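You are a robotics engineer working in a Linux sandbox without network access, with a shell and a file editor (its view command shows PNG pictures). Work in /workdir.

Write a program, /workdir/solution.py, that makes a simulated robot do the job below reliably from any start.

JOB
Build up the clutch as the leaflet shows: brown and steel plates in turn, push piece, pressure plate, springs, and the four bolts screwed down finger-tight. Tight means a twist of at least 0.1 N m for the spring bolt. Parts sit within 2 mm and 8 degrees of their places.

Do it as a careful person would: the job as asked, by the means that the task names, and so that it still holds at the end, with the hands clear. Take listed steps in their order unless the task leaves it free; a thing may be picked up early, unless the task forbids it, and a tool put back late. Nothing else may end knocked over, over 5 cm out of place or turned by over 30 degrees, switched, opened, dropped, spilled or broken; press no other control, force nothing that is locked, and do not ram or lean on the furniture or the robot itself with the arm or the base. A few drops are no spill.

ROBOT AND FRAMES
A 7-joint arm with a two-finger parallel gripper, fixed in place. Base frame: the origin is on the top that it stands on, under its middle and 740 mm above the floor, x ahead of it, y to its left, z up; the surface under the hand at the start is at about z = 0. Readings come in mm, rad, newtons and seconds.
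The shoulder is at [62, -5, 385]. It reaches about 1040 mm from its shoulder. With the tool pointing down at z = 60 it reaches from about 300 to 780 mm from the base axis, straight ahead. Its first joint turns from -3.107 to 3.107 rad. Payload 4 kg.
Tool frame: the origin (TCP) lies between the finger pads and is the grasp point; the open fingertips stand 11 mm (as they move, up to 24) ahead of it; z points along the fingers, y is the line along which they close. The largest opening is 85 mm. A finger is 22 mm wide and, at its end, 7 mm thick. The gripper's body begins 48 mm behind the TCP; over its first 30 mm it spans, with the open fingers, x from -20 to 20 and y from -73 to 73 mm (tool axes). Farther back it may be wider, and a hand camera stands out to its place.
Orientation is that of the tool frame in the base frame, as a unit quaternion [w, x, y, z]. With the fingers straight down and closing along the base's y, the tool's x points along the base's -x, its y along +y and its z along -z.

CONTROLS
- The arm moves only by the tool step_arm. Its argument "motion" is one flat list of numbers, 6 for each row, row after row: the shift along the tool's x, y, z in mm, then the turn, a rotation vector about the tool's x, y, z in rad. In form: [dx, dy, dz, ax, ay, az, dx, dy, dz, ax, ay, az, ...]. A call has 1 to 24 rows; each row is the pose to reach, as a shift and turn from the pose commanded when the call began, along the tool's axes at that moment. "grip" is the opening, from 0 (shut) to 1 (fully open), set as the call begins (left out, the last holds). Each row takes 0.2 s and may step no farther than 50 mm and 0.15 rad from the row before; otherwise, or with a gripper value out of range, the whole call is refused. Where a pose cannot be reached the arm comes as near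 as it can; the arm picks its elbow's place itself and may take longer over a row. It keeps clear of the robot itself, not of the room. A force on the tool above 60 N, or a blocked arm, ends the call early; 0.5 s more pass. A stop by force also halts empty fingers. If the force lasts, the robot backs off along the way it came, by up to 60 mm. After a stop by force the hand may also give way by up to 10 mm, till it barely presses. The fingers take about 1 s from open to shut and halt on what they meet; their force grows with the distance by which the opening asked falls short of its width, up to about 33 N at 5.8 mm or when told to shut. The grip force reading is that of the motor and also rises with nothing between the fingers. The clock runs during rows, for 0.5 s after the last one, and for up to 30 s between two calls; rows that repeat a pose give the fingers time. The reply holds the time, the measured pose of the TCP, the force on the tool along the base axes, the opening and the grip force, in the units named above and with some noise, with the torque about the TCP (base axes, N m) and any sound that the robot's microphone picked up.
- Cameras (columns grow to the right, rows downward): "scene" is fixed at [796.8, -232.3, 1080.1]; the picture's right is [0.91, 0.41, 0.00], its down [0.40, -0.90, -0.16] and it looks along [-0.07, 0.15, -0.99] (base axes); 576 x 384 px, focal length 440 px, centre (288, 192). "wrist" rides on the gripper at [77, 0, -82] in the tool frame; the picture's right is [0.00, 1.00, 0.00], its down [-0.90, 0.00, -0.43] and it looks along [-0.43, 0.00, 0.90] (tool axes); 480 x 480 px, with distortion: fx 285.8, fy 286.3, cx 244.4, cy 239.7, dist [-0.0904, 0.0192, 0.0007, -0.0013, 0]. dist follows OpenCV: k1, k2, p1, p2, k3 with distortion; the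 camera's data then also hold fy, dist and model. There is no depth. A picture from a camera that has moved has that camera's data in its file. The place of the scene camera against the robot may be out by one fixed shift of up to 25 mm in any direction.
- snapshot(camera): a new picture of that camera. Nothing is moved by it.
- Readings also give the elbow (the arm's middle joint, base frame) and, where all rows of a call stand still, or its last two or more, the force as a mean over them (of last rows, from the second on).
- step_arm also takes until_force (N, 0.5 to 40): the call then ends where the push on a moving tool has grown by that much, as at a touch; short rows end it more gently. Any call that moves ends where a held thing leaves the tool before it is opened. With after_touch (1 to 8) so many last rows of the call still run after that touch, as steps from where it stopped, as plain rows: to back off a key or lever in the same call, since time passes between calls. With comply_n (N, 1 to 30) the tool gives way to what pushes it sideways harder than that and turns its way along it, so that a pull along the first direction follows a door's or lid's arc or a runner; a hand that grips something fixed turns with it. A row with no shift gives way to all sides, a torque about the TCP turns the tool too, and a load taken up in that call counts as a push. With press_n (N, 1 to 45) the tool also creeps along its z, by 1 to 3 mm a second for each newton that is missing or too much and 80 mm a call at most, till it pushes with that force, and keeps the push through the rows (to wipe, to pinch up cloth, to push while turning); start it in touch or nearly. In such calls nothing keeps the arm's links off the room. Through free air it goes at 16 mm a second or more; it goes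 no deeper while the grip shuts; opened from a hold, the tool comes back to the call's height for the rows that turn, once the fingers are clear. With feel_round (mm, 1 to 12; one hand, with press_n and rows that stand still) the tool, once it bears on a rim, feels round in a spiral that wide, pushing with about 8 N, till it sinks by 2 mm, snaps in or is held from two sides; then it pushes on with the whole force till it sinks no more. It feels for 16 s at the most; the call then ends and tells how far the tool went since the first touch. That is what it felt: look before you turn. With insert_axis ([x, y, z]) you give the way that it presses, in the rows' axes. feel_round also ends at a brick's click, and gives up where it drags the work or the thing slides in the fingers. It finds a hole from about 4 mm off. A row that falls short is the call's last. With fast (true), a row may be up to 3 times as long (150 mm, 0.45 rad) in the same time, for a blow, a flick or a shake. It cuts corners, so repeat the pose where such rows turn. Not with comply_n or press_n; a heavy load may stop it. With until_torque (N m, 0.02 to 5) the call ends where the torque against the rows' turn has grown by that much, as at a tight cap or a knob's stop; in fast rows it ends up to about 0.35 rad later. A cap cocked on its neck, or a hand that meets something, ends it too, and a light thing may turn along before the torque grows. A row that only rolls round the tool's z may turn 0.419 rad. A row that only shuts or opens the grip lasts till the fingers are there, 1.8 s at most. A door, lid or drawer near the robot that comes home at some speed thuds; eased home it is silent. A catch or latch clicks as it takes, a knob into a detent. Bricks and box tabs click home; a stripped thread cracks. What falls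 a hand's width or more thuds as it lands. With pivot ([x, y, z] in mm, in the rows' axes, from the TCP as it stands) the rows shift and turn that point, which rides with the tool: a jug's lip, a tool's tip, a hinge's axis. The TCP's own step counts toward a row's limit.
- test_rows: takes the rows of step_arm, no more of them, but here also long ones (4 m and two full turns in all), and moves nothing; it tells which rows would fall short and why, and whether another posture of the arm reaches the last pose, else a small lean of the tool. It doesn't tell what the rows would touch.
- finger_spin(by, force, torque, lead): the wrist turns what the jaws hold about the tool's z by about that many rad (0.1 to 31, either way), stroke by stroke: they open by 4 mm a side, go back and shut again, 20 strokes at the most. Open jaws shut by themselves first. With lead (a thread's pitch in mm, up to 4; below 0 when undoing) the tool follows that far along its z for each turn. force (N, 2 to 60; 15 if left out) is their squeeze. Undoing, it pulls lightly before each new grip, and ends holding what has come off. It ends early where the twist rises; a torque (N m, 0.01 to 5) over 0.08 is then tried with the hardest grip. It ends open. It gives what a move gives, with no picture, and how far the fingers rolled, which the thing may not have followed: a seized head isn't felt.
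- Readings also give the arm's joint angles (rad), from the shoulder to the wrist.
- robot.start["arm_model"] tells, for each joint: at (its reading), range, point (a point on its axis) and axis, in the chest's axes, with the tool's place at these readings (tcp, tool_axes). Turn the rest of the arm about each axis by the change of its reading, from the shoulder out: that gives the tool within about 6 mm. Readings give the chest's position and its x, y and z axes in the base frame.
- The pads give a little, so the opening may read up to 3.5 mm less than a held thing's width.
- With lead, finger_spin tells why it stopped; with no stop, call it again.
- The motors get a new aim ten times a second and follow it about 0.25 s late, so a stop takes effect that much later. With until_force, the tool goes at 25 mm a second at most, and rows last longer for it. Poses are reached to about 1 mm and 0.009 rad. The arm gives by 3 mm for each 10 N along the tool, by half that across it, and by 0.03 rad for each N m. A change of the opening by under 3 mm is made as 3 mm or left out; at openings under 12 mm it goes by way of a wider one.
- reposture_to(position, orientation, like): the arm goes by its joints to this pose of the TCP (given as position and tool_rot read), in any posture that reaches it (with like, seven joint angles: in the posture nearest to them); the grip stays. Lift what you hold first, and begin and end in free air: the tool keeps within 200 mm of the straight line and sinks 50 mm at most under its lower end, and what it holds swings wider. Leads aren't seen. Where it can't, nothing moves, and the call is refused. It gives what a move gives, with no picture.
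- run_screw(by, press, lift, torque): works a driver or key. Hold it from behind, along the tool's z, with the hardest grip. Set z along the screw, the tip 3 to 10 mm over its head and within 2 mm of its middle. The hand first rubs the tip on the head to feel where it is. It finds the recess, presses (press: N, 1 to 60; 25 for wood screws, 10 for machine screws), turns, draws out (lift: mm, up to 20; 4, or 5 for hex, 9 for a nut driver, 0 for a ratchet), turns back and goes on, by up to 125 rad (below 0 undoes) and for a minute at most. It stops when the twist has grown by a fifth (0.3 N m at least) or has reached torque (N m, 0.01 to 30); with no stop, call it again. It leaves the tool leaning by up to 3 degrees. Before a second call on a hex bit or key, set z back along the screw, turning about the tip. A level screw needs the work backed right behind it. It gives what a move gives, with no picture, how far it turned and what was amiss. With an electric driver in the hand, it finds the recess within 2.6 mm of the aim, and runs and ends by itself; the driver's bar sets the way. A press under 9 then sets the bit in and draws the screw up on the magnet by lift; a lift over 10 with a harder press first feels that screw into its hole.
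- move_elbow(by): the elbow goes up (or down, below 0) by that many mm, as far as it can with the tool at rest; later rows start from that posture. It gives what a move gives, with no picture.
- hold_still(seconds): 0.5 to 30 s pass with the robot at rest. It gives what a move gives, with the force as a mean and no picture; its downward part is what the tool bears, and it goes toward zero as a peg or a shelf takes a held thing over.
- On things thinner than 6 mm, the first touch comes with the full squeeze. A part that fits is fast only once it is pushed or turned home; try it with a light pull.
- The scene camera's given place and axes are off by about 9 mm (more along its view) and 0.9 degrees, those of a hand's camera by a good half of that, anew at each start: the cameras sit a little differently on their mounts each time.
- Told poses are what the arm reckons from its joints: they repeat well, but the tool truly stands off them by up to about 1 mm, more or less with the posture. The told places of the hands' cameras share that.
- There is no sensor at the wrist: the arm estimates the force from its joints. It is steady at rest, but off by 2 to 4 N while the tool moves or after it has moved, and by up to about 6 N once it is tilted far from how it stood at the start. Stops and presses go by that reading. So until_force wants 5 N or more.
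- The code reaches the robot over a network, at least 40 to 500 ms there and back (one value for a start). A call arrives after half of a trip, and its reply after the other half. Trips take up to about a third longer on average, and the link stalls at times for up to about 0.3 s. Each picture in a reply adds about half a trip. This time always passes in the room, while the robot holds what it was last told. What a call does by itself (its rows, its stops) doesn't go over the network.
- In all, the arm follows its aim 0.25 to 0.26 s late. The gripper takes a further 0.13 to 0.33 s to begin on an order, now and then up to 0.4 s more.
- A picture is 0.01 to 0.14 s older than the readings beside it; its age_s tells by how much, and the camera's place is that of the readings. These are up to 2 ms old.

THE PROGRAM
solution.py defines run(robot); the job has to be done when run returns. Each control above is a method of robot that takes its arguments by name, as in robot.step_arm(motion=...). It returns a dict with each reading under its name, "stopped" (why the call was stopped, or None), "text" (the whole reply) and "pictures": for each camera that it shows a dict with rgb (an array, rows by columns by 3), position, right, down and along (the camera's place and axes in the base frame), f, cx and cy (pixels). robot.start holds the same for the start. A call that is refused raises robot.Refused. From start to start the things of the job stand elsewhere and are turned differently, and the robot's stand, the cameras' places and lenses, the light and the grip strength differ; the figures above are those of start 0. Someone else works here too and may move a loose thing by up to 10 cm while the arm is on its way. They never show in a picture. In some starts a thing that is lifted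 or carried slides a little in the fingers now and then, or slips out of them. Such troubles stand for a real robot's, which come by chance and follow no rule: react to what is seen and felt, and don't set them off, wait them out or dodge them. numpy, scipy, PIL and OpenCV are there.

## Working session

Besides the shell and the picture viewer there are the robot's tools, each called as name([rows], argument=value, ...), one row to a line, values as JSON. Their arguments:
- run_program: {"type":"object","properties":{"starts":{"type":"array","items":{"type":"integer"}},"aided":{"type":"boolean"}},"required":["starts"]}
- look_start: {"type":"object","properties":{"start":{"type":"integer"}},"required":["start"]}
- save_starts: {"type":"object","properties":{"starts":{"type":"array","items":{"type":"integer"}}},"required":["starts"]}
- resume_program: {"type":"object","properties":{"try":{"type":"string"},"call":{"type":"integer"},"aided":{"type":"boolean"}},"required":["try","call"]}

Start 0 reads:
time_s: 0.0
position: [518.9, -104.7, 343.4]
tool_rot: [0.0, 0.0, 1.0, 0.0]
force: [0.0, 0.0, 0.0]
ft_torque: [0.0, 0.0, 0.0]
width: 85.1
finger_force: 0.1
joint angles: [0.335, 0.538, 0.901, 1.527, -0.431, 1.286, -2.524]
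elbow: [270.2, 64.9, 743.9]
chest position: [0.0, -0.0, 384.8]
chest axes: [[1.0, -0.0004, 0.0], [0.0004, 1.0, 0.0], [0.0, 0.0, 1.0]]
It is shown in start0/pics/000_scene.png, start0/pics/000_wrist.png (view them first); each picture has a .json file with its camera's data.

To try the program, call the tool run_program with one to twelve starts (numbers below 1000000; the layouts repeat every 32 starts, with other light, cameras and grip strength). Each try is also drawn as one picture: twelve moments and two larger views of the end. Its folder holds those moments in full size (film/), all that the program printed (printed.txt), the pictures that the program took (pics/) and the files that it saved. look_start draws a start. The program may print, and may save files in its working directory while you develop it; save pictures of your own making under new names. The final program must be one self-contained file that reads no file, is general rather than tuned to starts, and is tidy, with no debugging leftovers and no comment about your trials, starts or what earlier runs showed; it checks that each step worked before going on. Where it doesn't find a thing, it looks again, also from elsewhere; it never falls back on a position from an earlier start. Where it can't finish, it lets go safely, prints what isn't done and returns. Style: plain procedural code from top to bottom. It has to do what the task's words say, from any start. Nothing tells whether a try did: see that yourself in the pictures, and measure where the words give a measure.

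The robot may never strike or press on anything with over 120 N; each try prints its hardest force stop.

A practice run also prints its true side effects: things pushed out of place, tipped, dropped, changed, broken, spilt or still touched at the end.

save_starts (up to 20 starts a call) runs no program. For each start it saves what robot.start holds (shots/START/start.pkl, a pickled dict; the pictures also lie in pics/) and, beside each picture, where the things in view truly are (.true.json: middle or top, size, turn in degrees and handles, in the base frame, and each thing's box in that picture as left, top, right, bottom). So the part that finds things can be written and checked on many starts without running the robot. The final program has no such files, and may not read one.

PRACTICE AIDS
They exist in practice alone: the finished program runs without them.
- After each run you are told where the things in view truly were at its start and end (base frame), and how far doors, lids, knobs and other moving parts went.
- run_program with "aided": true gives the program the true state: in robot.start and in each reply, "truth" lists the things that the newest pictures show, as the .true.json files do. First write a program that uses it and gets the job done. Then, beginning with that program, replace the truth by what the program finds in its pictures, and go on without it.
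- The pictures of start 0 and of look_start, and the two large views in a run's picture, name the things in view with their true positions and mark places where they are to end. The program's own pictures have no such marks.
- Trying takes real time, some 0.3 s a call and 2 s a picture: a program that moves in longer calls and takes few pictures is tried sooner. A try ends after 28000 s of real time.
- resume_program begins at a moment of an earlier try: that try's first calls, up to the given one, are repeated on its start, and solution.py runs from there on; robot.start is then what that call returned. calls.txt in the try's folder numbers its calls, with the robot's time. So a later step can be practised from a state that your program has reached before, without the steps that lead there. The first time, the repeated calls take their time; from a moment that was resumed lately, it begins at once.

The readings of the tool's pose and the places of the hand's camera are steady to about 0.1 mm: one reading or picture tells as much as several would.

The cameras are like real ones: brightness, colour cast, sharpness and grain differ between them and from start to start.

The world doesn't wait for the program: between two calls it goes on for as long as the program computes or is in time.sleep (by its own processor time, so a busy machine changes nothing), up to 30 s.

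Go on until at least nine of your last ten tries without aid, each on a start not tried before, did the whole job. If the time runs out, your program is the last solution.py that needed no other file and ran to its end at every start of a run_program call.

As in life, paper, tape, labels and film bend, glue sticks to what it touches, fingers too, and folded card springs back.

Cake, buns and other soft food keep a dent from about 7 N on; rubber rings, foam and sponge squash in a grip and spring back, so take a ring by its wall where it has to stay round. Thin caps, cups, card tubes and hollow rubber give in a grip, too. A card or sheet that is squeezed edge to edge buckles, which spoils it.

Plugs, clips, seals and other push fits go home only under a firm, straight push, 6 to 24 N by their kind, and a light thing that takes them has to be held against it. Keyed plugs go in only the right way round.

```bash
cd /workdir; ls -laR . | head -50; nproc; free -g; python3 -c "import numpy, scipy, cv2, PIL; print(numpy.__version__, scipy.__version__, cv2.__version__, PIL.__version__)"; cat start0/pics/*.json
```

```text
.:
total 16
drwxr-xr-x  4 agent agent 4096 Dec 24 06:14 .
drwxr-xr-x 22 root  root  4096 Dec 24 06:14 ..
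drwxr-xr-x  2 agent agent 4096 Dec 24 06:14 pics
drwxr-xr-x  3 agent agent 4096 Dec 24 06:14 start0

./pics:
total 8
drwxr-xr-x 2 agent agent 4096 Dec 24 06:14 .
drwxr-xr-x 4 agent agent 4096 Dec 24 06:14 ..

./start0:
total 12
drwxr-xr-x 3 agent agent 4096 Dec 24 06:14 .
drwxr-xr-x 4 agent agent 4096 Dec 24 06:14 ..
drwxr-xr-x 2 agent agent 4096 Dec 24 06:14 pics

./start0/pics:
total 756
drwxr-xr-x 2 agent agent   4096 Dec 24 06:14 .
drwxr-xr-x 3 agent agent   4096 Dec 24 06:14 ..
-rw-r--r-- 1 agent agent    196 Jan  1  1970 000_scene.json
-rw-r--r-- 1 agent agent 379040 Jan  1  1970 000_scene.png
-rw-r--r-- 1 agent agent    274 Jan  1  1970 000_wrist.json
-rw-r--r-- 1 agent agent 375321 Jan  1  1970 000_wrist.png
2
               total        used        free      shared  buff/cache   available
Mem:               3           0           3           0           0           3
Swap:              0           0           0
2.3.5 1.16.1 4.12.0 12.3.0
{"position": [796.8, -232.3, 1080.1], "right": [0.9142, 0.4053, 0.0], "down": [0.3999, -0.9019, -0.1636], "along": [-0.0663, 0.1495, -0.9865], "f": 440.5, "cx": 288.0, "cy": 192.0, "age_s": 0.097}{"position": [442.0, -105.1, 424.3], "right": [0.0009, 1.0, -0.0002], "down": [0.9021, -0.0007, 0.4317], "along": [0.4317, -0.0006, -0.9021], "f": 285.8, "cx": 244.4, "cy": 239.7, "fy": 286.3, "dist": [-0.0904, 0.0192, 0.0007, -0.0013, 0], "model": "radial", "age_s": 0.088}
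```

View /workdir/start0/pics/000_scene.png

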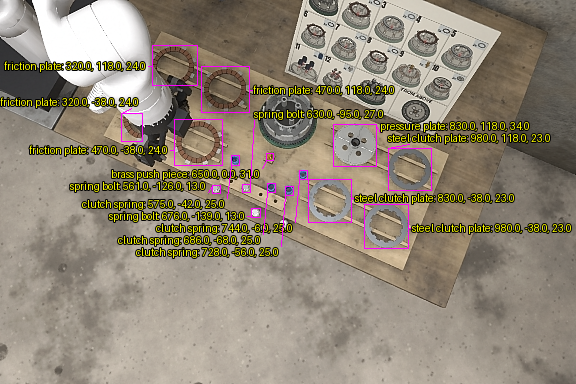

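View /workdir/start0/pics/000_wrist.png

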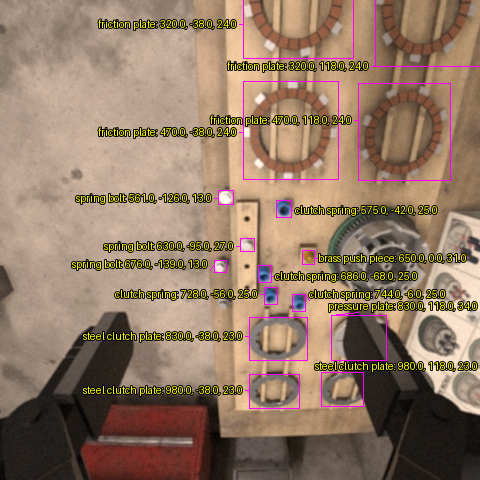

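save_starts(starts=[0,1,2,3,4,5,6,7,8,9,10,11,12,13,14,15,16,17,18,19])

```text
shots/0: start.pkl, pics/000_scene.true.json, pics/000_wrist.true.json
shots/1: start.pkl, pics/000_scene.true.json, pics/000_wrist.true.json
shots/2: start.pkl, pics/000_scene.true.json, pics/000_wrist.true.json
shots/3: start.pkl, pics/000_scene.true.json, pics/000_wrist.true.json
shots/4: start.pkl, pics/000_scene.true.json, pics/000_wrist.true.json
shots/5: start.pkl, pics/000_scene.true.json, pics/000_wrist.true.json
shots/6: start.pkl, pics/000_scene.true.json, pics/000_wrist.true.json
shots/7: start.pkl, pics/000_scene.true.json, pics/000_wrist.true.json
shots/8: start.pkl, pics/000_scene.true.json, pics/000_wrist.true.json
shots/9: start.pkl, pics/000_scene.true.json, pics/000_wrist.true.json
shots/10: start.pkl, pics/000_scene.true.json, pics/000_wrist.true.json
shots/11: start.pkl, pics/000_scene.true.json, pics/000_wrist.true.json
shots/12: start.pkl, pics/000_scene.true.json, pics/000_wrist.true.json
shots/13: start.pkl, pics/000_scene.true.json, pics/000_wrist.true.json
shots/14: start.pkl, pics/000_scene.true.json, pics/000_wrist.true.json
shots/15: start.pkl, pics/000_scene.true.json, pics/000_wrist.true.json
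shots/16: start.pkl, pics/000_scene.true.json, pics/000_wrist.true.json
shots/17: start.pkl, pics/000_scene.true.json, pics/000_wrist.true.json
shots/18: start.pkl, pics/000_scene.true.json, pics/000_wrist.true.json
shots/19: start.pkl, pics/000_scene.true.json, pics/000_wrist.true.json
```

```bash
cd /workdir; ls -R shots/0; cat shots/0/pics/000_scene.true.json; echo; python3 -c "
import pickle
s=pickle.load(open('shots/0/start.pkl','rb'))
for k,v in s.items():
    if k=='pictures':
        for c,p in v.items(): print(c,{a:(b if a!='rgb' else b.shape) for a,b in p.items()})
    else: print(k,v)
"
```

```text
shots/0:
pics
start.pkl

shots/0/pics:
000_scene.json
000_scene.png
000_scene.true.json
000_wrist.json
000_wrist.png
000_wrist.true.json
{"time_s": 0.0, "things": [{"name": "friction plate", "centre": [470.0, -38.0, 24.0], "size": [123.0, 123.0, 3.0], "yaw": 0.0, "tilt": 0, "foot_top_z": [22.0, 25.0], "box": [174, 119, 222, 165]}, {"name": "steel clutch plate", "centre": [830.0, -38.0, 23.0], "size": [107.0, 107.0, 2.0], "yaw": 7.0, "tilt": 0, "foot_top_z": [22.0, 24.0], "box": [308, 179, 351, 222]}, {"name": "friction plate", "centre": [320.0, -38.0, 24.0], "size": [123.0, 123.0, 3.0], "yaw": 14.0, "tilt": 0, "foot_top_z": [22.0, 25.0], "box": [121, 113, 142, 141]}, {"name": "steel clutch plate", "centre": [980.0, -38.0, 23.0], "size": [107.0, 107.0, 2.0], "yaw": 21.0, "tilt": 0, "foot_top_z": [22.0, 24.0], "box": [364, 204, 408, 248]}, {"name": "friction plate", "centre": [470.0, 118.0, 24.0], "size": [123.0, 123.0, 3.0], "yaw": 28.0, "tilt": 0, "foot_top_z": [22.0, 25.0], "box": [201, 66, 249, 112]}, {"name": "steel clutch plate", "centre": [980.0, 118.0, 23.0], "size": [107.0, 107.0, 2.0], "yaw": 35.0, "tilt": 0, "foot_top_z": [22.0, 24.0], "box": [388, 148, 431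, 190]}, {"name": "friction plate", "centre": [320.0, 118.0, 24.0], "size": [123.0, 123.0, 3.0], "yaw": 42.0, "tilt": 0, "foot_top_z": [22.0, 25.0], "box": [152, 45, 197, 85]}, {"name": "brass push piece", "centre": [650.0, 0.0, 31.0], "size": [18.0, 18.0, 35.0], "yaw": 0.0, "tilt": 0, "foot_top_z": [13.0, 48.0], "box": [266, 153, 273, 160]}, {"name": "pressure plate", "centre": [830.0, 118.0, 34.0], "size": [108.0, 108.0, 24.0], "yaw": 0.0, "tilt": 0, "foot_top_z": [22.0, 46.0], "box": [333, 124, 376, 166]}, {"name": "clutch spring", "centre": [575.0, -42.0, 25.0], "size": [20.0, 20.0, 25.0], "yaw": 0.0, "tilt": 0, "foot_top_z": [12.0, 37.0], "box": [231, 155, 239, 165]}, {"name": "clutch spring", "centre": [744.0, -6.0, 25.0], "size": [20.0, 20.0, 25.0], "yaw": 93.0, "tilt": 0, "foot_top_z": [12.0, 37.0], "box": [299, 170, 307, 179]}, {"name": "clutch spring", "centre": [686.0, -68.0, 25.0], "size": [20.0, 20.0, 25.0], "yaw": 44.0, "tilt": 0, "foot_top_z": [12.0, 37.0], "box": [267, 183, 275, 192]}, {"name": "clutch spring", "centre": [728.0, -56.0, 25.0], "size": [20.0, 20.0, 25.0], "yaw": 164.0, "tilt": 0, "foot_top_z": [12.0, 37.0], "box": [285, 186, 293, 195]}, {"name": "spring bolt", "centre": [676.0, -139.0, 13.0], "size": [21.0, 21.0, 25.0], "yaw": -80.0, "tilt": 0, "foot_top_z": [0.0, 25.0], "box": [251, 208, 260, 217]}, {"name": "spring bolt", "centre": [630.0, -95.0, 27.0], "size": [21.0, 21.0, 25.0], "yaw": 0.0, "tilt": 0, "foot_top_z": [14.0, 39.0], "box": [242, 184, 250, 192]}, {"name": "spring bolt", "centre": [561.0, -126.0, 13.0], "size": [21.0, 21.0, 25.0], "yaw": -149.0, "tilt": 0, "foot_top_z": [0.0, 25.0], "box": [212, 185, 220, 193]}]}
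stopped None
text time_s: 0.0
position: [518.9, -104.7, 343.4]
tool_rot: [0.0, 0.0, 1.0, 0.0]
force: [0.0, 0.0, 0.0]
ft_torque: [0.0, 0.0, 0.0]
width: 85.1
finger_force: 0.1
joint angles: [0.335, 0.538, 0.901, 1.527, -0.431, 1.286, -2.524]
elbow: [270.2, 64.9, 743.9]
chest position: [0.0, -0.0, 384.8]
chest axes: [[1.0, -0.0004, 0.0], [0.0004, 1.0, 0.0], [0.0, 0.0, 1.0]]
time_s 0.0
position [518.9, -104.7, 343.4]
tool_rot [0.0, 0.0, 1.0, 0.0]
force [0.0, 0.0, 0.0]
ft_torque [0.0, 0.0, 0.0]
width 85.1
finger_force 0.1
joint angles [0.335, 0.538, 0.901, 1.527, -0.431, 1.286, -2.524]
elbow [270.2, 64.9, 743.9]
chest position [0.0, -0.0, 384.8]
chest axes [[1.0, -0.0004, 0.0], [0.0004, 1.0, 0.0], [0.0, 0.0, 1.0]]
scene {'position': array([ 796.8, -232.3, 1080.1]), 'right': array([0.9142, 0.4053, 0.    ]), 'down': array([ 0.3999, -0.9019, -0.1636]), 'along': array([-0.0663,  0.1495, -0.9865]), 'f': 440.5, 'cx': 288.0, 'cy': 192.0, 'age_s': 0.097, 'rgb': (384, 576, 3)}
wrist {'position': array([ 442. , -105.1,  424.3]), 'right': array([ 9.e-04,  1.e+00, -2.e-04]), 'down': array([ 9.021e-01, -7.000e-04,  4.317e-01]), 'along': array([ 4.317e-01, -6.000e-04, -9.021e-01]), 'f': 285.8, 'cx': 244.4, 'cy': 239.7, 'fy': 286.3, 'dist': array([-0.0904,  0.0192,  0.0007, -0.0013,  0.    ]), 'model': 'radial', 'age_s': 0.088, 'rgb': (480, 480, 3)}
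arm_model {'at': [0.33598, 0.53739, 0.90111, 1.52769, -0.43145, 1.28648, -2.52322], 'range': [[-3.05433, 3.05433], [-2.19911, 2.19911], [-3.05433, 3.05433], [0.03491, 2.53073], [-3.05433, 3.05433], [-2.04204, 2.04204], [-3.05433, 3.05433]], 'point': [[60.0, 0.0, -128.3], [61.8, -5.1, 0.0], [165.6, 24.4, 180.8], [270.0, 65.1, 358.9], [435.7, -45.8, 297.9], [518.6, -104.6, 268.2], [518.7, -104.5, 100.7]], 'axis': [[0.0, 0.0, 1.0], [-0.3296, 0.9441, 0.0], [-0.4833, -0.1688, -0.859], [0.4313, 0.808, -0.4014], [-0.7819, 0.5567, 0.2805], [0.58, 0.8146, 0.0], [0.0, 0.0, 1.0]], 'slides': [False, False, False, False, False, False, False], 'tcp': [518.7, -104.5, -41.3], 'tool_axes': [[-1.0, 0.0003, 0.0], [0.0003, 1.0, 0.0], [0.0, 0.0, -1.0]]}
```

save_starts(starts=[20,21,22,23,24,25,26,27,28,29,30,31])

```text
shots/20: start.pkl, pics/000_scene.true.json, pics/000_wrist.true.json
shots/21: start.pkl, pics/000_scene.true.json, pics/000_wrist.true.json
shots/22: start.pkl, pics/000_scene.true.json, pics/000_wrist.true.json
shots/23: start.pkl, pics/000_scene.true.json, pics/000_wrist.true.json
shots/24: start.pkl, pics/000_scene.true.json, pics/000_wrist.true.json
shots/25: start.pkl, pics/000_scene.true.json, pics/000_wrist.true.json
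shots/26: start.pkl, pics/000_scene.true.json, pics/000_wrist.true.json
shots/27: start.pkl, pics/000_scene.true.json, pics/000_wrist.true.json
shots/28: start.pkl, pics/000_scene.true.json, pics/000_wrist.true.json
shots/29: start.pkl, pics/000_scene.true.json, pics/000_wrist.true.json
shots/30: start.pkl, pics/000_scene.true.json, pics/000_wrist.true.json
shots/31: start.pkl, pics/000_scene.true.json, pics/000_wrist.true.json
```

```bash
cd /workdir; mkdir -p v; python3 -c "
from PIL import Image
a=Image.open('shots/0/pics/000_scene.png'); a.crop((100,0,540,300)).resize((1760,1200),Image.LANCZOS).save('v/a.png')
a=Image.open('shots/0/pics/000_wrist.png'); a.resize((1440,1440),Image.LANCZOS).save('v/b.png')
import numpy as np
ims=[Image.open(f'shots/{i}/pics/000_scene.png') for i in range(32)]
for p in range(3):
    W=Image.new('RGB',(576*3,384*4))
    for k,i in enumerate(range(p*12,min(32,p*12+12))):
        W.paste(ims[i],((k%3)*576,(k//3)*384))
    W.save(f'v/m{p}.png')
"
```

```text
(no output)
```

View /workdir/v/a.png

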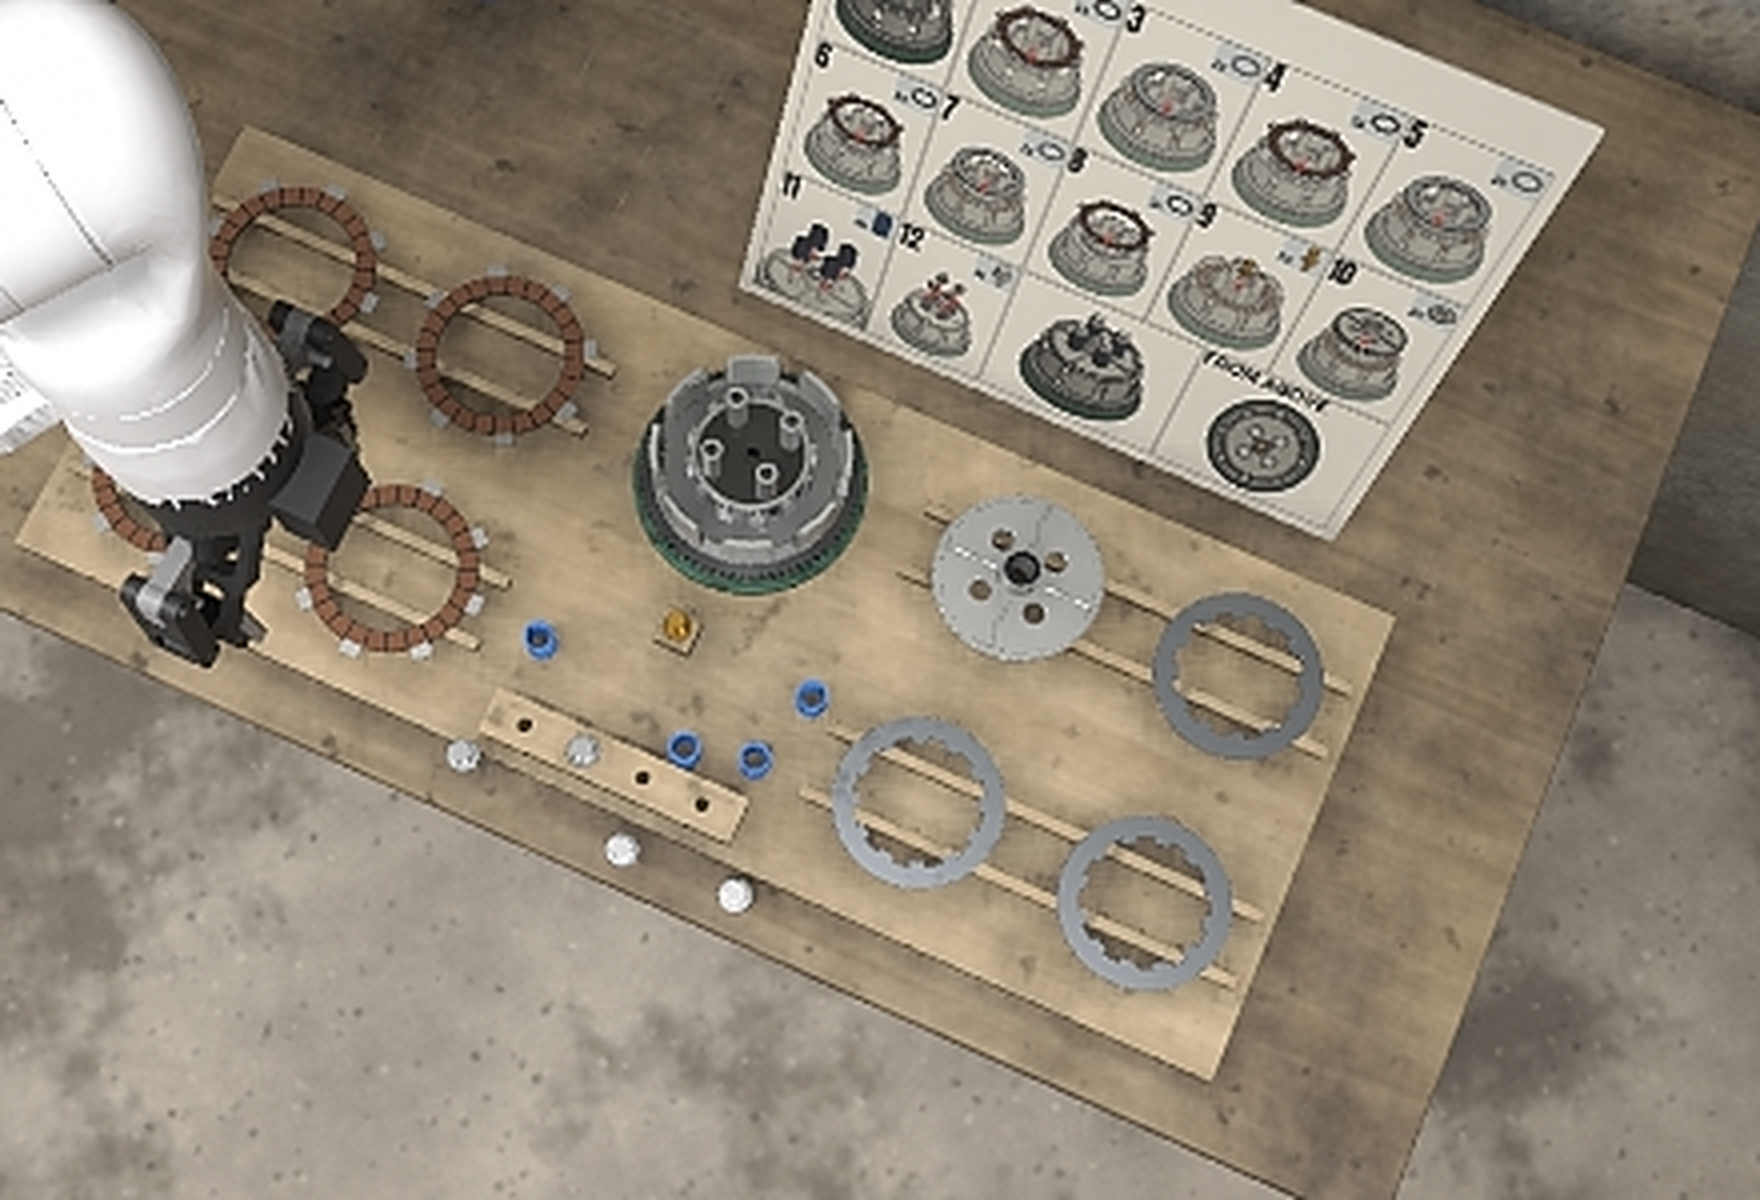

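View /workdir/v/b.png

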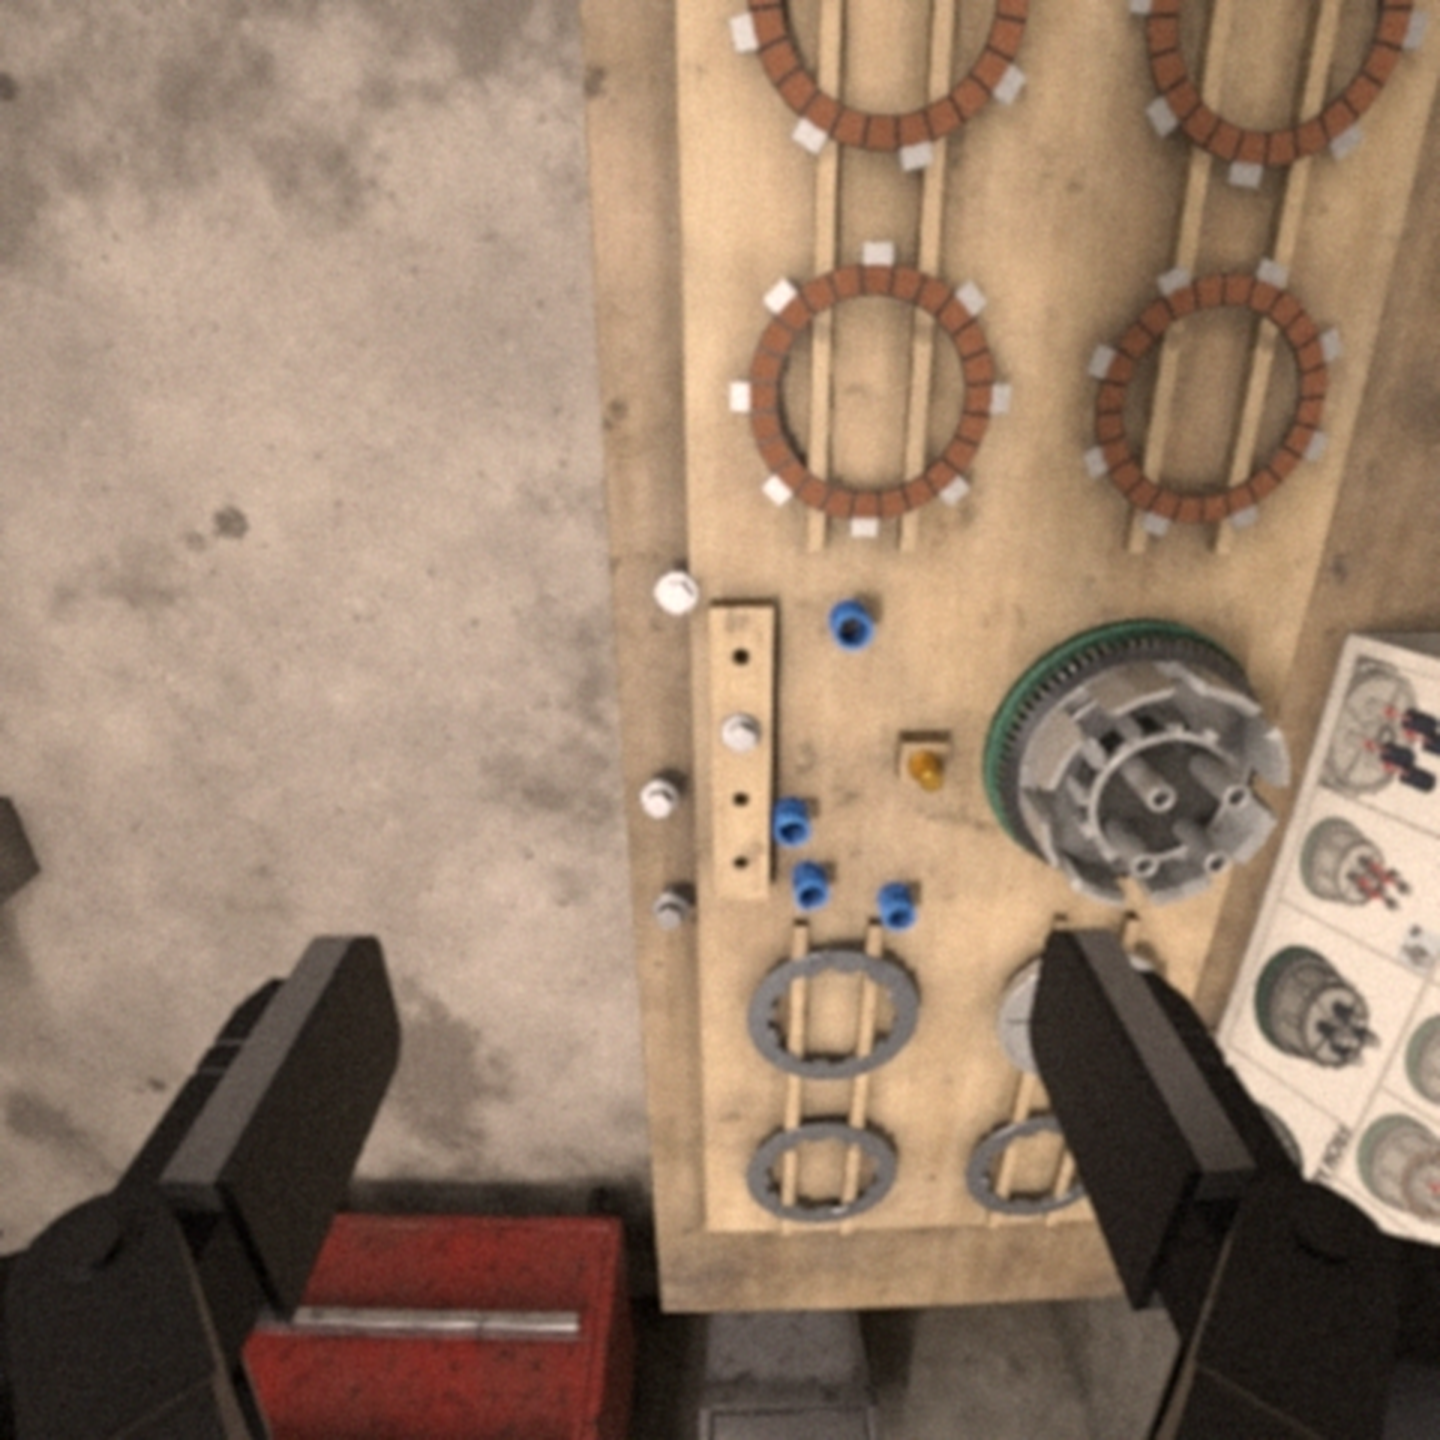

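View /workdir/v/m0.png

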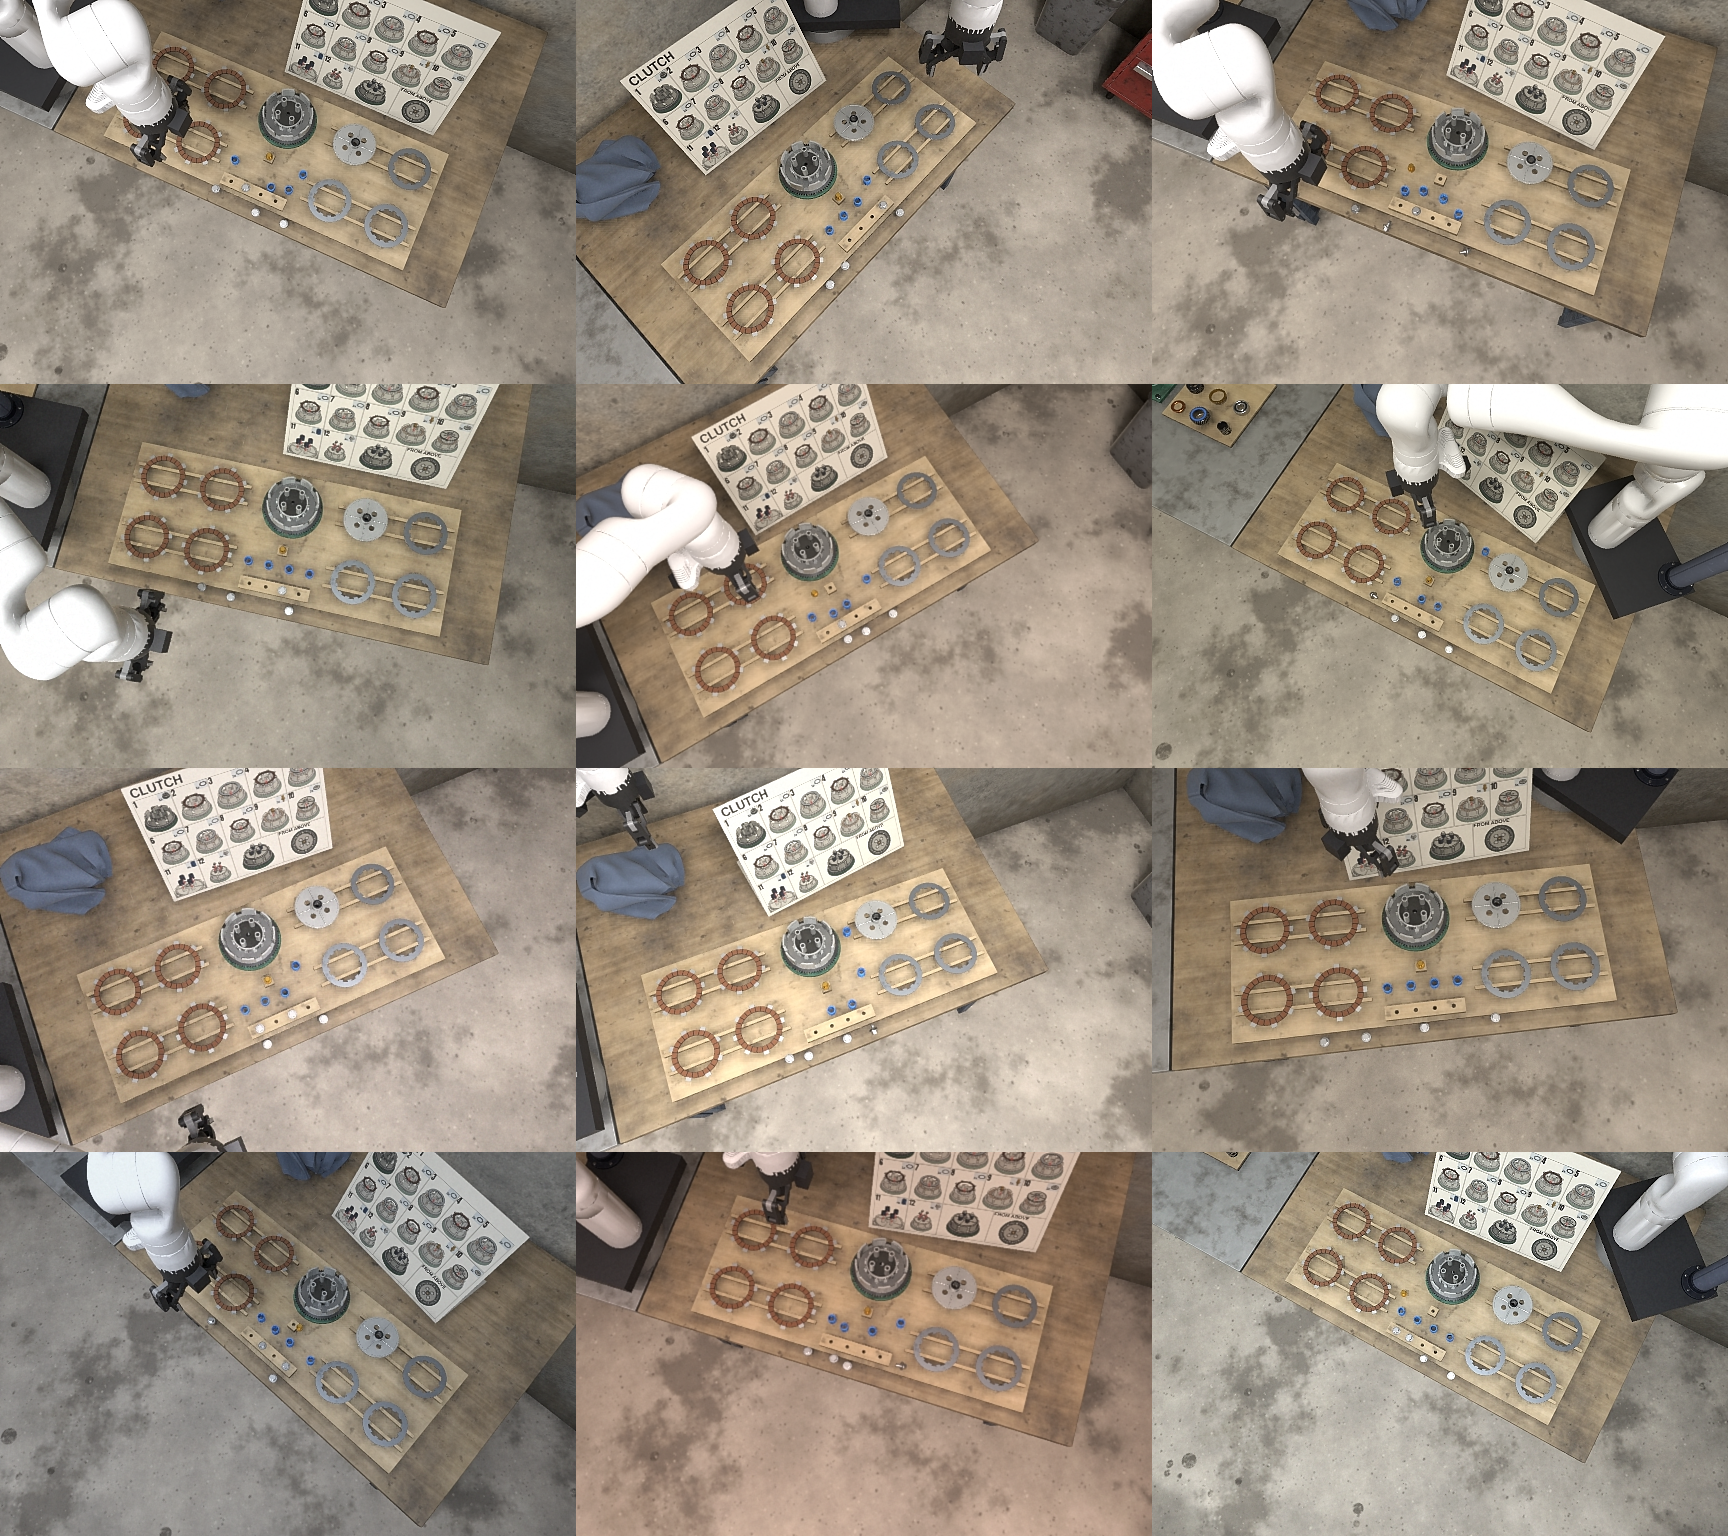

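View /workdir/v/m1.png

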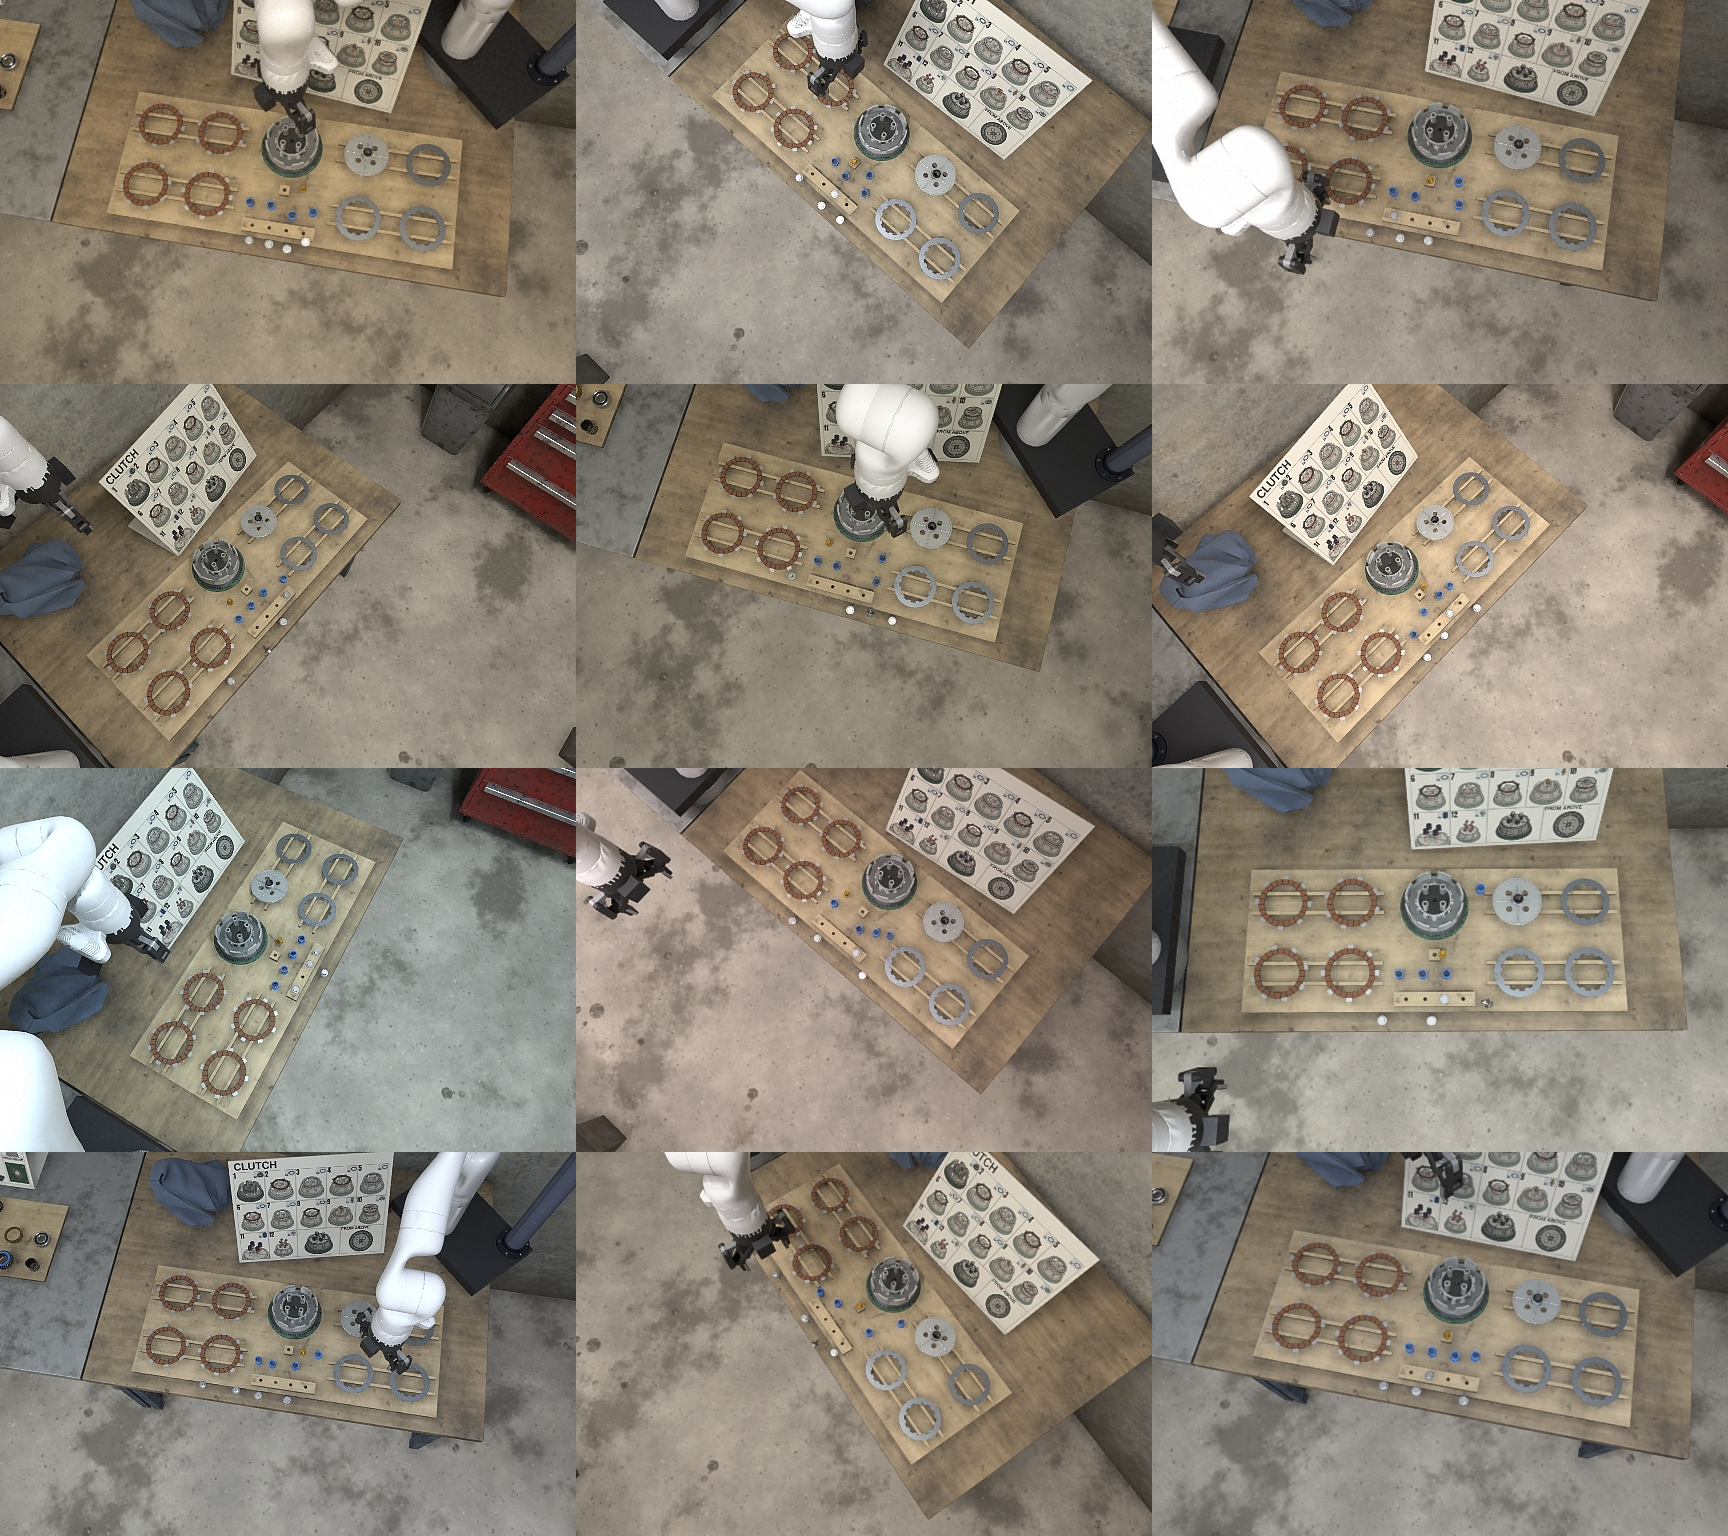

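```bash
cd /workdir; python3 -c "
import json,pickle,numpy as np
for i in range(32):
    s=pickle.load(open(f'shots/{i}/start.pkl','rb'))
    T={}
    for c in ['scene','wrist']:
        for t in json.load(open(f'shots/{i}/pics/000_{c}.true.json'))['things']:
            T[(t['name'],tuple(t['centre']))]=t
    pp=[t for t in T.values() if t['name']=='pressure plate']
    print('==',i,s['position'],s['tool_rot'],'pp',pp[0]['centre'] if pp else None,pp[0]['yaw'] if pp else None, 'rmax',int(max(np.hypot(*t['centre'][:2]) for t in T.values())),'rmin',int(min(np.hypot(*t['centre'][:2]) for t in T.values())), len(T))
    o=[]
    for t in T.values():
        if t['name'] in('spring bolt','brass push piece') or t['tilt']!=0 or t['name'] not in ('friction plate','steel clutch plate','pressure plate','clutch spring'):
            o.append(f\"{t['name'][-5:]} z{t['foot_top_z']} t{t['tilt']}\")
    print('   ',' | '.join(o))
"
```

```text
== 0 [518.9, -104.7, 343.4] [0.0, 0.0, 1.0, 0.0] pp [830.0, 118.0, 34.0] 0.0 rmax 987 rmin 322 16
    piece z[13.0, 48.0] t0 |  bolt z[0.0, 25.0] t0 |  bolt z[14.0, 39.0] t0 |  bolt z[0.0, 25.0] t0
== 1 [466.5, 279.6, 352.2] [0.0, -0.001, 1.0, 0.001] pp [390.0, 79.0, 34.0] 135.0 rmax 877 rmin 338 16
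    piece z[13.0, 48.0] t0 |  bolt z[0.0, 25.0] t0 |  bolt z[0.0, 25.0] t0 |  bolt z[0.0, 25.0] t0
== 2 [502.3, -205.2, 345.1] [0.0, 0.0, 1.0, 0.001] pp [830.0, 118.0, 34.0] 0.0 rmax 987 rmin 322 16
    piece z[12.0, 47.0] t0 |  bolt z[-4.0, 26.0] t115 |  bolt z[-7.0, 29.0] t115 |  bolt z[14.0, 39.0] t0
== 3 [482.9, -249.6, 323.3] [0.0, 0.001, 1.0, -0.001] pp [830.0, 118.0, 34.0] 0.0 rmax 987 rmin 322 16
    piece z[13.0, 48.0] t0 |  bolt z[0.0, 25.0] t0 |  bolt z[0.0, 25.0] t0 |  bolt z[14.0, 39.0] t0
== 4 [508.2, 42.1, 293.7] [0.001, 0.002, 1.0, 0.0] pp [830.0, 118.0, 34.0] 0.0 rmax 987 rmin 322 16
    piece z[12.0, 47.0] t0 |  bolt z[0.0, 25.0] t0 |  bolt z[14.0, 39.0] t0 |  bolt z[0.0, 25.0] t0
== 5 [520.0, -124.1, 318.3] [0.0, 0.0, 1.0, 0.0] pp [320.0, 9.0, 34.0] 135.0 rmax 827 rmin 242 16
    piece z[13.0, 48.0] t0 |  bolt z[0.0, 25.0] t0 |  bolt z[0.0, 25.0] t0 |  bolt z[0.0, 25.0] t0
== 6 [473.1, -268.3, 373.7] [0.001, -0.001, 1.0, 0.0] pp [830.0, 118.0, 34.0] 0.0 rmax 987 rmin 322 16
    piece z[13.0, 48.0] t0 |  bolt z[14.0, 39.0] t0 |  bolt z[0.0, 25.0] t0 |  bolt z[14.0, 39.0] t0
== 7 [417.3, 382.7, 277.2] [0.001, 0.0, 1.0, 0.0] pp [830.0, 118.0, 34.0] 0.0 rmax 987 rmin 322 16
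    piece z[13.0, 48.0] t0 |  bolt z[-7.0, 29.0] t115 |  bolt z[0.0, 25.0] t0 |  bolt z[0.0, 25.0] t0
== 8 [555.9, -116.3, 285.4] [0.0, 0.0, 1.0, 0.0] pp [390.0, 79.0, 34.0] 135.0 rmax 877 rmin 338 16
    piece z[13.0, 48.0] t0 |  bolt z[0.0, 25.0] t0 |  bolt z[0.0, 25.0] t0 |  bolt z[0.0, 25.0] t0
== 9 [523.7, -146.0, 289.7] [0.0, 0.0, 1.0, 0.0] pp [830.0, 118.0, 34.0] 0.0 rmax 987 rmin 322 16
    piece z[12.0, 48.0] t5 |  bolt z[0.0, 25.0] t0 |  bolt z[14.0, 39.0] t0 |  bolt z[0.0, 25.0] t0
== 10 [459.8, 107.4, 266.4] [0.0, 0.001, 1.0, 0.0] pp [830.0, 118.0, 34.0] 0.0 rmax 987 rmin 322 16
    piece z[13.0, 48.0] t0 |  bolt z[0.0, 25.0] t0 |  bolt z[0.0, 25.0] t0 |  bolt z[0.0, 25.0] t0
== 11 [469.3, -274.0, 362.9] [0.0, 0.0, 1.0, 0.0] pp [390.0, 79.0, 34.0] 135.0 rmax 877 rmin 338 16
    piece z[12.0, 47.0] t0 |  bolt z[14.0, 39.0] t0 |  bolt z[14.0, 39.0] t0 |  bolt z[0.0, 25.0] t0
== 12 [542.6, -33.6, 281.4] [0.0, 0.0, 1.0, 0.0] pp [390.0, 79.0, 34.0] 135.0 rmax 877 rmin 338 16
    piece z[12.0, 47.0] t0 |  bolt z[0.0, 25.0] t0 |  bolt z[0.0, 25.0] t0 |  bolt z[0.0, 25.0] t0
== 13 [537.5, 82.9, 272.8] [0.001, 0.001, 1.0, 0.001] pp [830.0, 118.0, 34.0] 0.0 rmax 987 rmin 322 16
    piece z[13.0, 48.0] t0 |  bolt z[0.0, 25.0] t0 |  bolt z[14.0, 39.0] t0 |  bolt z[0.0, 25.0] t0
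== 14 [509.6, -189.7, 315.6] [0.0, 0.0, 1.0, -0.001] pp [830.0, 118.0, 34.0] 0.0 rmax 987 rmin 322 16
    piece z[13.0, 48.0] t0 |  bolt z[14.0, 39.0] t0 |  bolt z[0.0, 25.0] t0 |  bolt z[0.0, 25.0] t0
== 15 [474.2, 265.5, 364.4] [0.0, 0.0, 1.0, 0.0] pp [830.0, 118.0, 34.0] 0.0 rmax 987 rmin 322 16
    piece z[12.0, 47.0] t0 |  bolt z[0.0, 25.0] t0 |  bolt z[0.0, 25.0] t0 |  bolt z[-7.0, 29.0] t115
== 16 [538.2, 39.9, 356.8] [0.0, 0.0, 1.0, 0.001] pp [390.0, 79.0, 34.0] 135.0 rmax 877 rmin 338 16
    piece z[12.0, 47.0] t0 |  bolt z[12.0, 37.0] t180 |  bolt z[0.0, 25.0] t0 |  bolt z[0.0, 25.0] t0
== 17 [341.9, 307.4, 348.6] [0.0, 0.001, 1.0, 0.0] pp [830.0, 118.0, 34.0] 0.0 rmax 987 rmin 322 16
    piece z[12.0, 47.0] t0 |  bolt z[0.0, 25.0] t0 |  bolt z[0.0, 25.0] t0 |  bolt z[14.0, 39.0] t0
== 18 [450.9, 170.2, 330.3] [0.0, 0.001, 1.0, 0.0] pp [830.0, 118.0, 34.0] 0.0 rmax 987 rmin 322 16
    piece z[12.0, 47.0] t0 |  bolt z[14.0, 39.0] t0 |  bolt z[0.0, 25.0] t0 |  bolt z[14.0, 39.0] t0
== 19 [378.1, -291.8, 350.0] [0.0, 0.001, 1.0, 0.0] pp [830.0, 118.0, 34.0] 0.0 rmax 987 rmin 322 16
    piece z[12.0, 47.0] t0 |  bolt z[0.0, 25.0] t0 |  bolt z[0.0, 25.0] t0 |  bolt z[0.0, 25.0] t0
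== 20 [342.6, -302.5, 346.0] [0.0, 0.0, 1.0, 0.0] pp [830.0, 118.0, 34.0] 0.0 rmax 987 rmin 322 16
    piece z[12.0, 49.0] t4 |  bolt z[0.0, 25.0] t0 |  bolt z[0.0, 25.0] t0 |  bolt z[14.0, 39.0] t0
== 21 [497.6, 218.2, 304.3] [0.0, 0.001, 1.0, 0.001] pp [390.0, 79.0, 34.0] 135.0 rmax 877 rmin 338 16
    piece z[12.0, 47.0] t0 |  bolt z[0.0, 25.0] t0 |  bolt z[0.0, 25.0] t0 |  bolt z[0.0, 25.0] t0
== 22 [521.1, -145.8, 284.5] [0.0, 0.0, 1.0, 0.0] pp [830.0, 118.0, 34.0] 0.0 rmax 987 rmin 322 16
    piece z[13.0, 48.0] t0 |  bolt z[0.0, 25.0] t0 |  bolt z[0.0, 25.0] t0 |  bolt z[-7.0, 29.0] t114
== 23 [528.9, -125.7, 350.9] [0.0, 0.0, 1.0, 0.0] pp [390.0, 79.0, 34.0] 135.0 rmax 877 rmin 338 16
    piece z[13.0, 48.0] t0 |  bolt z[0.0, 25.0] t0 |  bolt z[14.0, 39.0] t0 |  bolt z[0.0, 25.0] t0
== 24 [557.9, 34.9, 271.2] [0.001, 0.001, 1.0, 0.0] pp [830.0, 168.0, 34.0] 0.0 rmax 994 rmin 320 16
    piece z[13.0, 48.0] t0 |  bolt z[0.0, 25.0] t0 |  bolt z[14.0, 39.0] t0 |  bolt z[0.0, 25.0] t0
== 25 [501.8, 46.0, 366.3] [0.001, 0.001, 1.0, 0.0] pp [830.0, 118.0, 34.0] 0.0 rmax 987 rmin 322 16
    piece z[12.0, 47.0] t0 |  bolt z[0.0, 25.0] t0 |  bolt z[13.0, 40.0] t3 |  bolt z[0.0, 25.0] t0
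== 26 [516.6, -131.2, 346.0] [0.0, 0.0, 1.0, 0.0] pp [830.0, 118.0, 34.0] 0.0 rmax 987 rmin 322 16
    piece z[12.0, 47.0] t0 |  bolt z[0.0, 25.0] t0 |  bolt z[14.0, 39.0] t0 |  bolt z[0.0, 25.0] t0
== 27 [434.1, 327.1, 375.1] [0.0, -0.001, 1.0, 0.0] pp [830.0, 118.0, 34.0] 0.0 rmax 987 rmin 322 16
    piece z[11.0, 49.0] t6 |  bolt z[0.0, 25.0] t0 |  bolt z[14.0, 39.0] t0 |  bolt z[0.0, 25.0] t0
== 28 [444.7, -8.0, 363.9] [0.001, 0.0, 1.0, 0.0] pp [390.0, 79.0, 34.0] 135.0 rmax 877 rmin 338 16
    piece z[13.0, 48.0] t0 |  bolt z[14.0, 39.0] t0 |  bolt z[10.0, 40.0] t12 |  bolt z[0.0, 25.0] t0
== 29 [492.8, -228.2, 338.7] [-0.001, 0.001, 1.0, 0.0] pp [830.0, 118.0, 34.0] 0.0 rmax 987 rmin 322 16
    piece z[12.0, 47.0] t0 |  bolt z[0.0, 25.0] t0 |  bolt z[0.0, 25.0] t0 |  bolt z[0.0, 25.0] t0
== 30 [431.7, 141.8, 326.7] [0.0, 0.0, 1.0, 0.0] pp [830.0, 118.0, 34.0] 0.0 rmax 987 rmin 322 16
    piece z[12.0, 47.0] t0 |  bolt z[13.0, 40.0] t4 |  bolt z[0.0, 25.0] t0 |  bolt z[0.0, 25.0] t0
== 31 [422.7, 309.3, 312.8] [0.0, 0.0, 1.0, 0.0] pp [390.0, 79.0, 34.0] 135.0 rmax 877 rmin 338 16
    piece z[12.0, 47.0] t0 |  bolt z[0.0, 25.0] t0 |  bolt z[0.0, 25.0] t0 |  bolt z[0.0, 25.0] t0
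```

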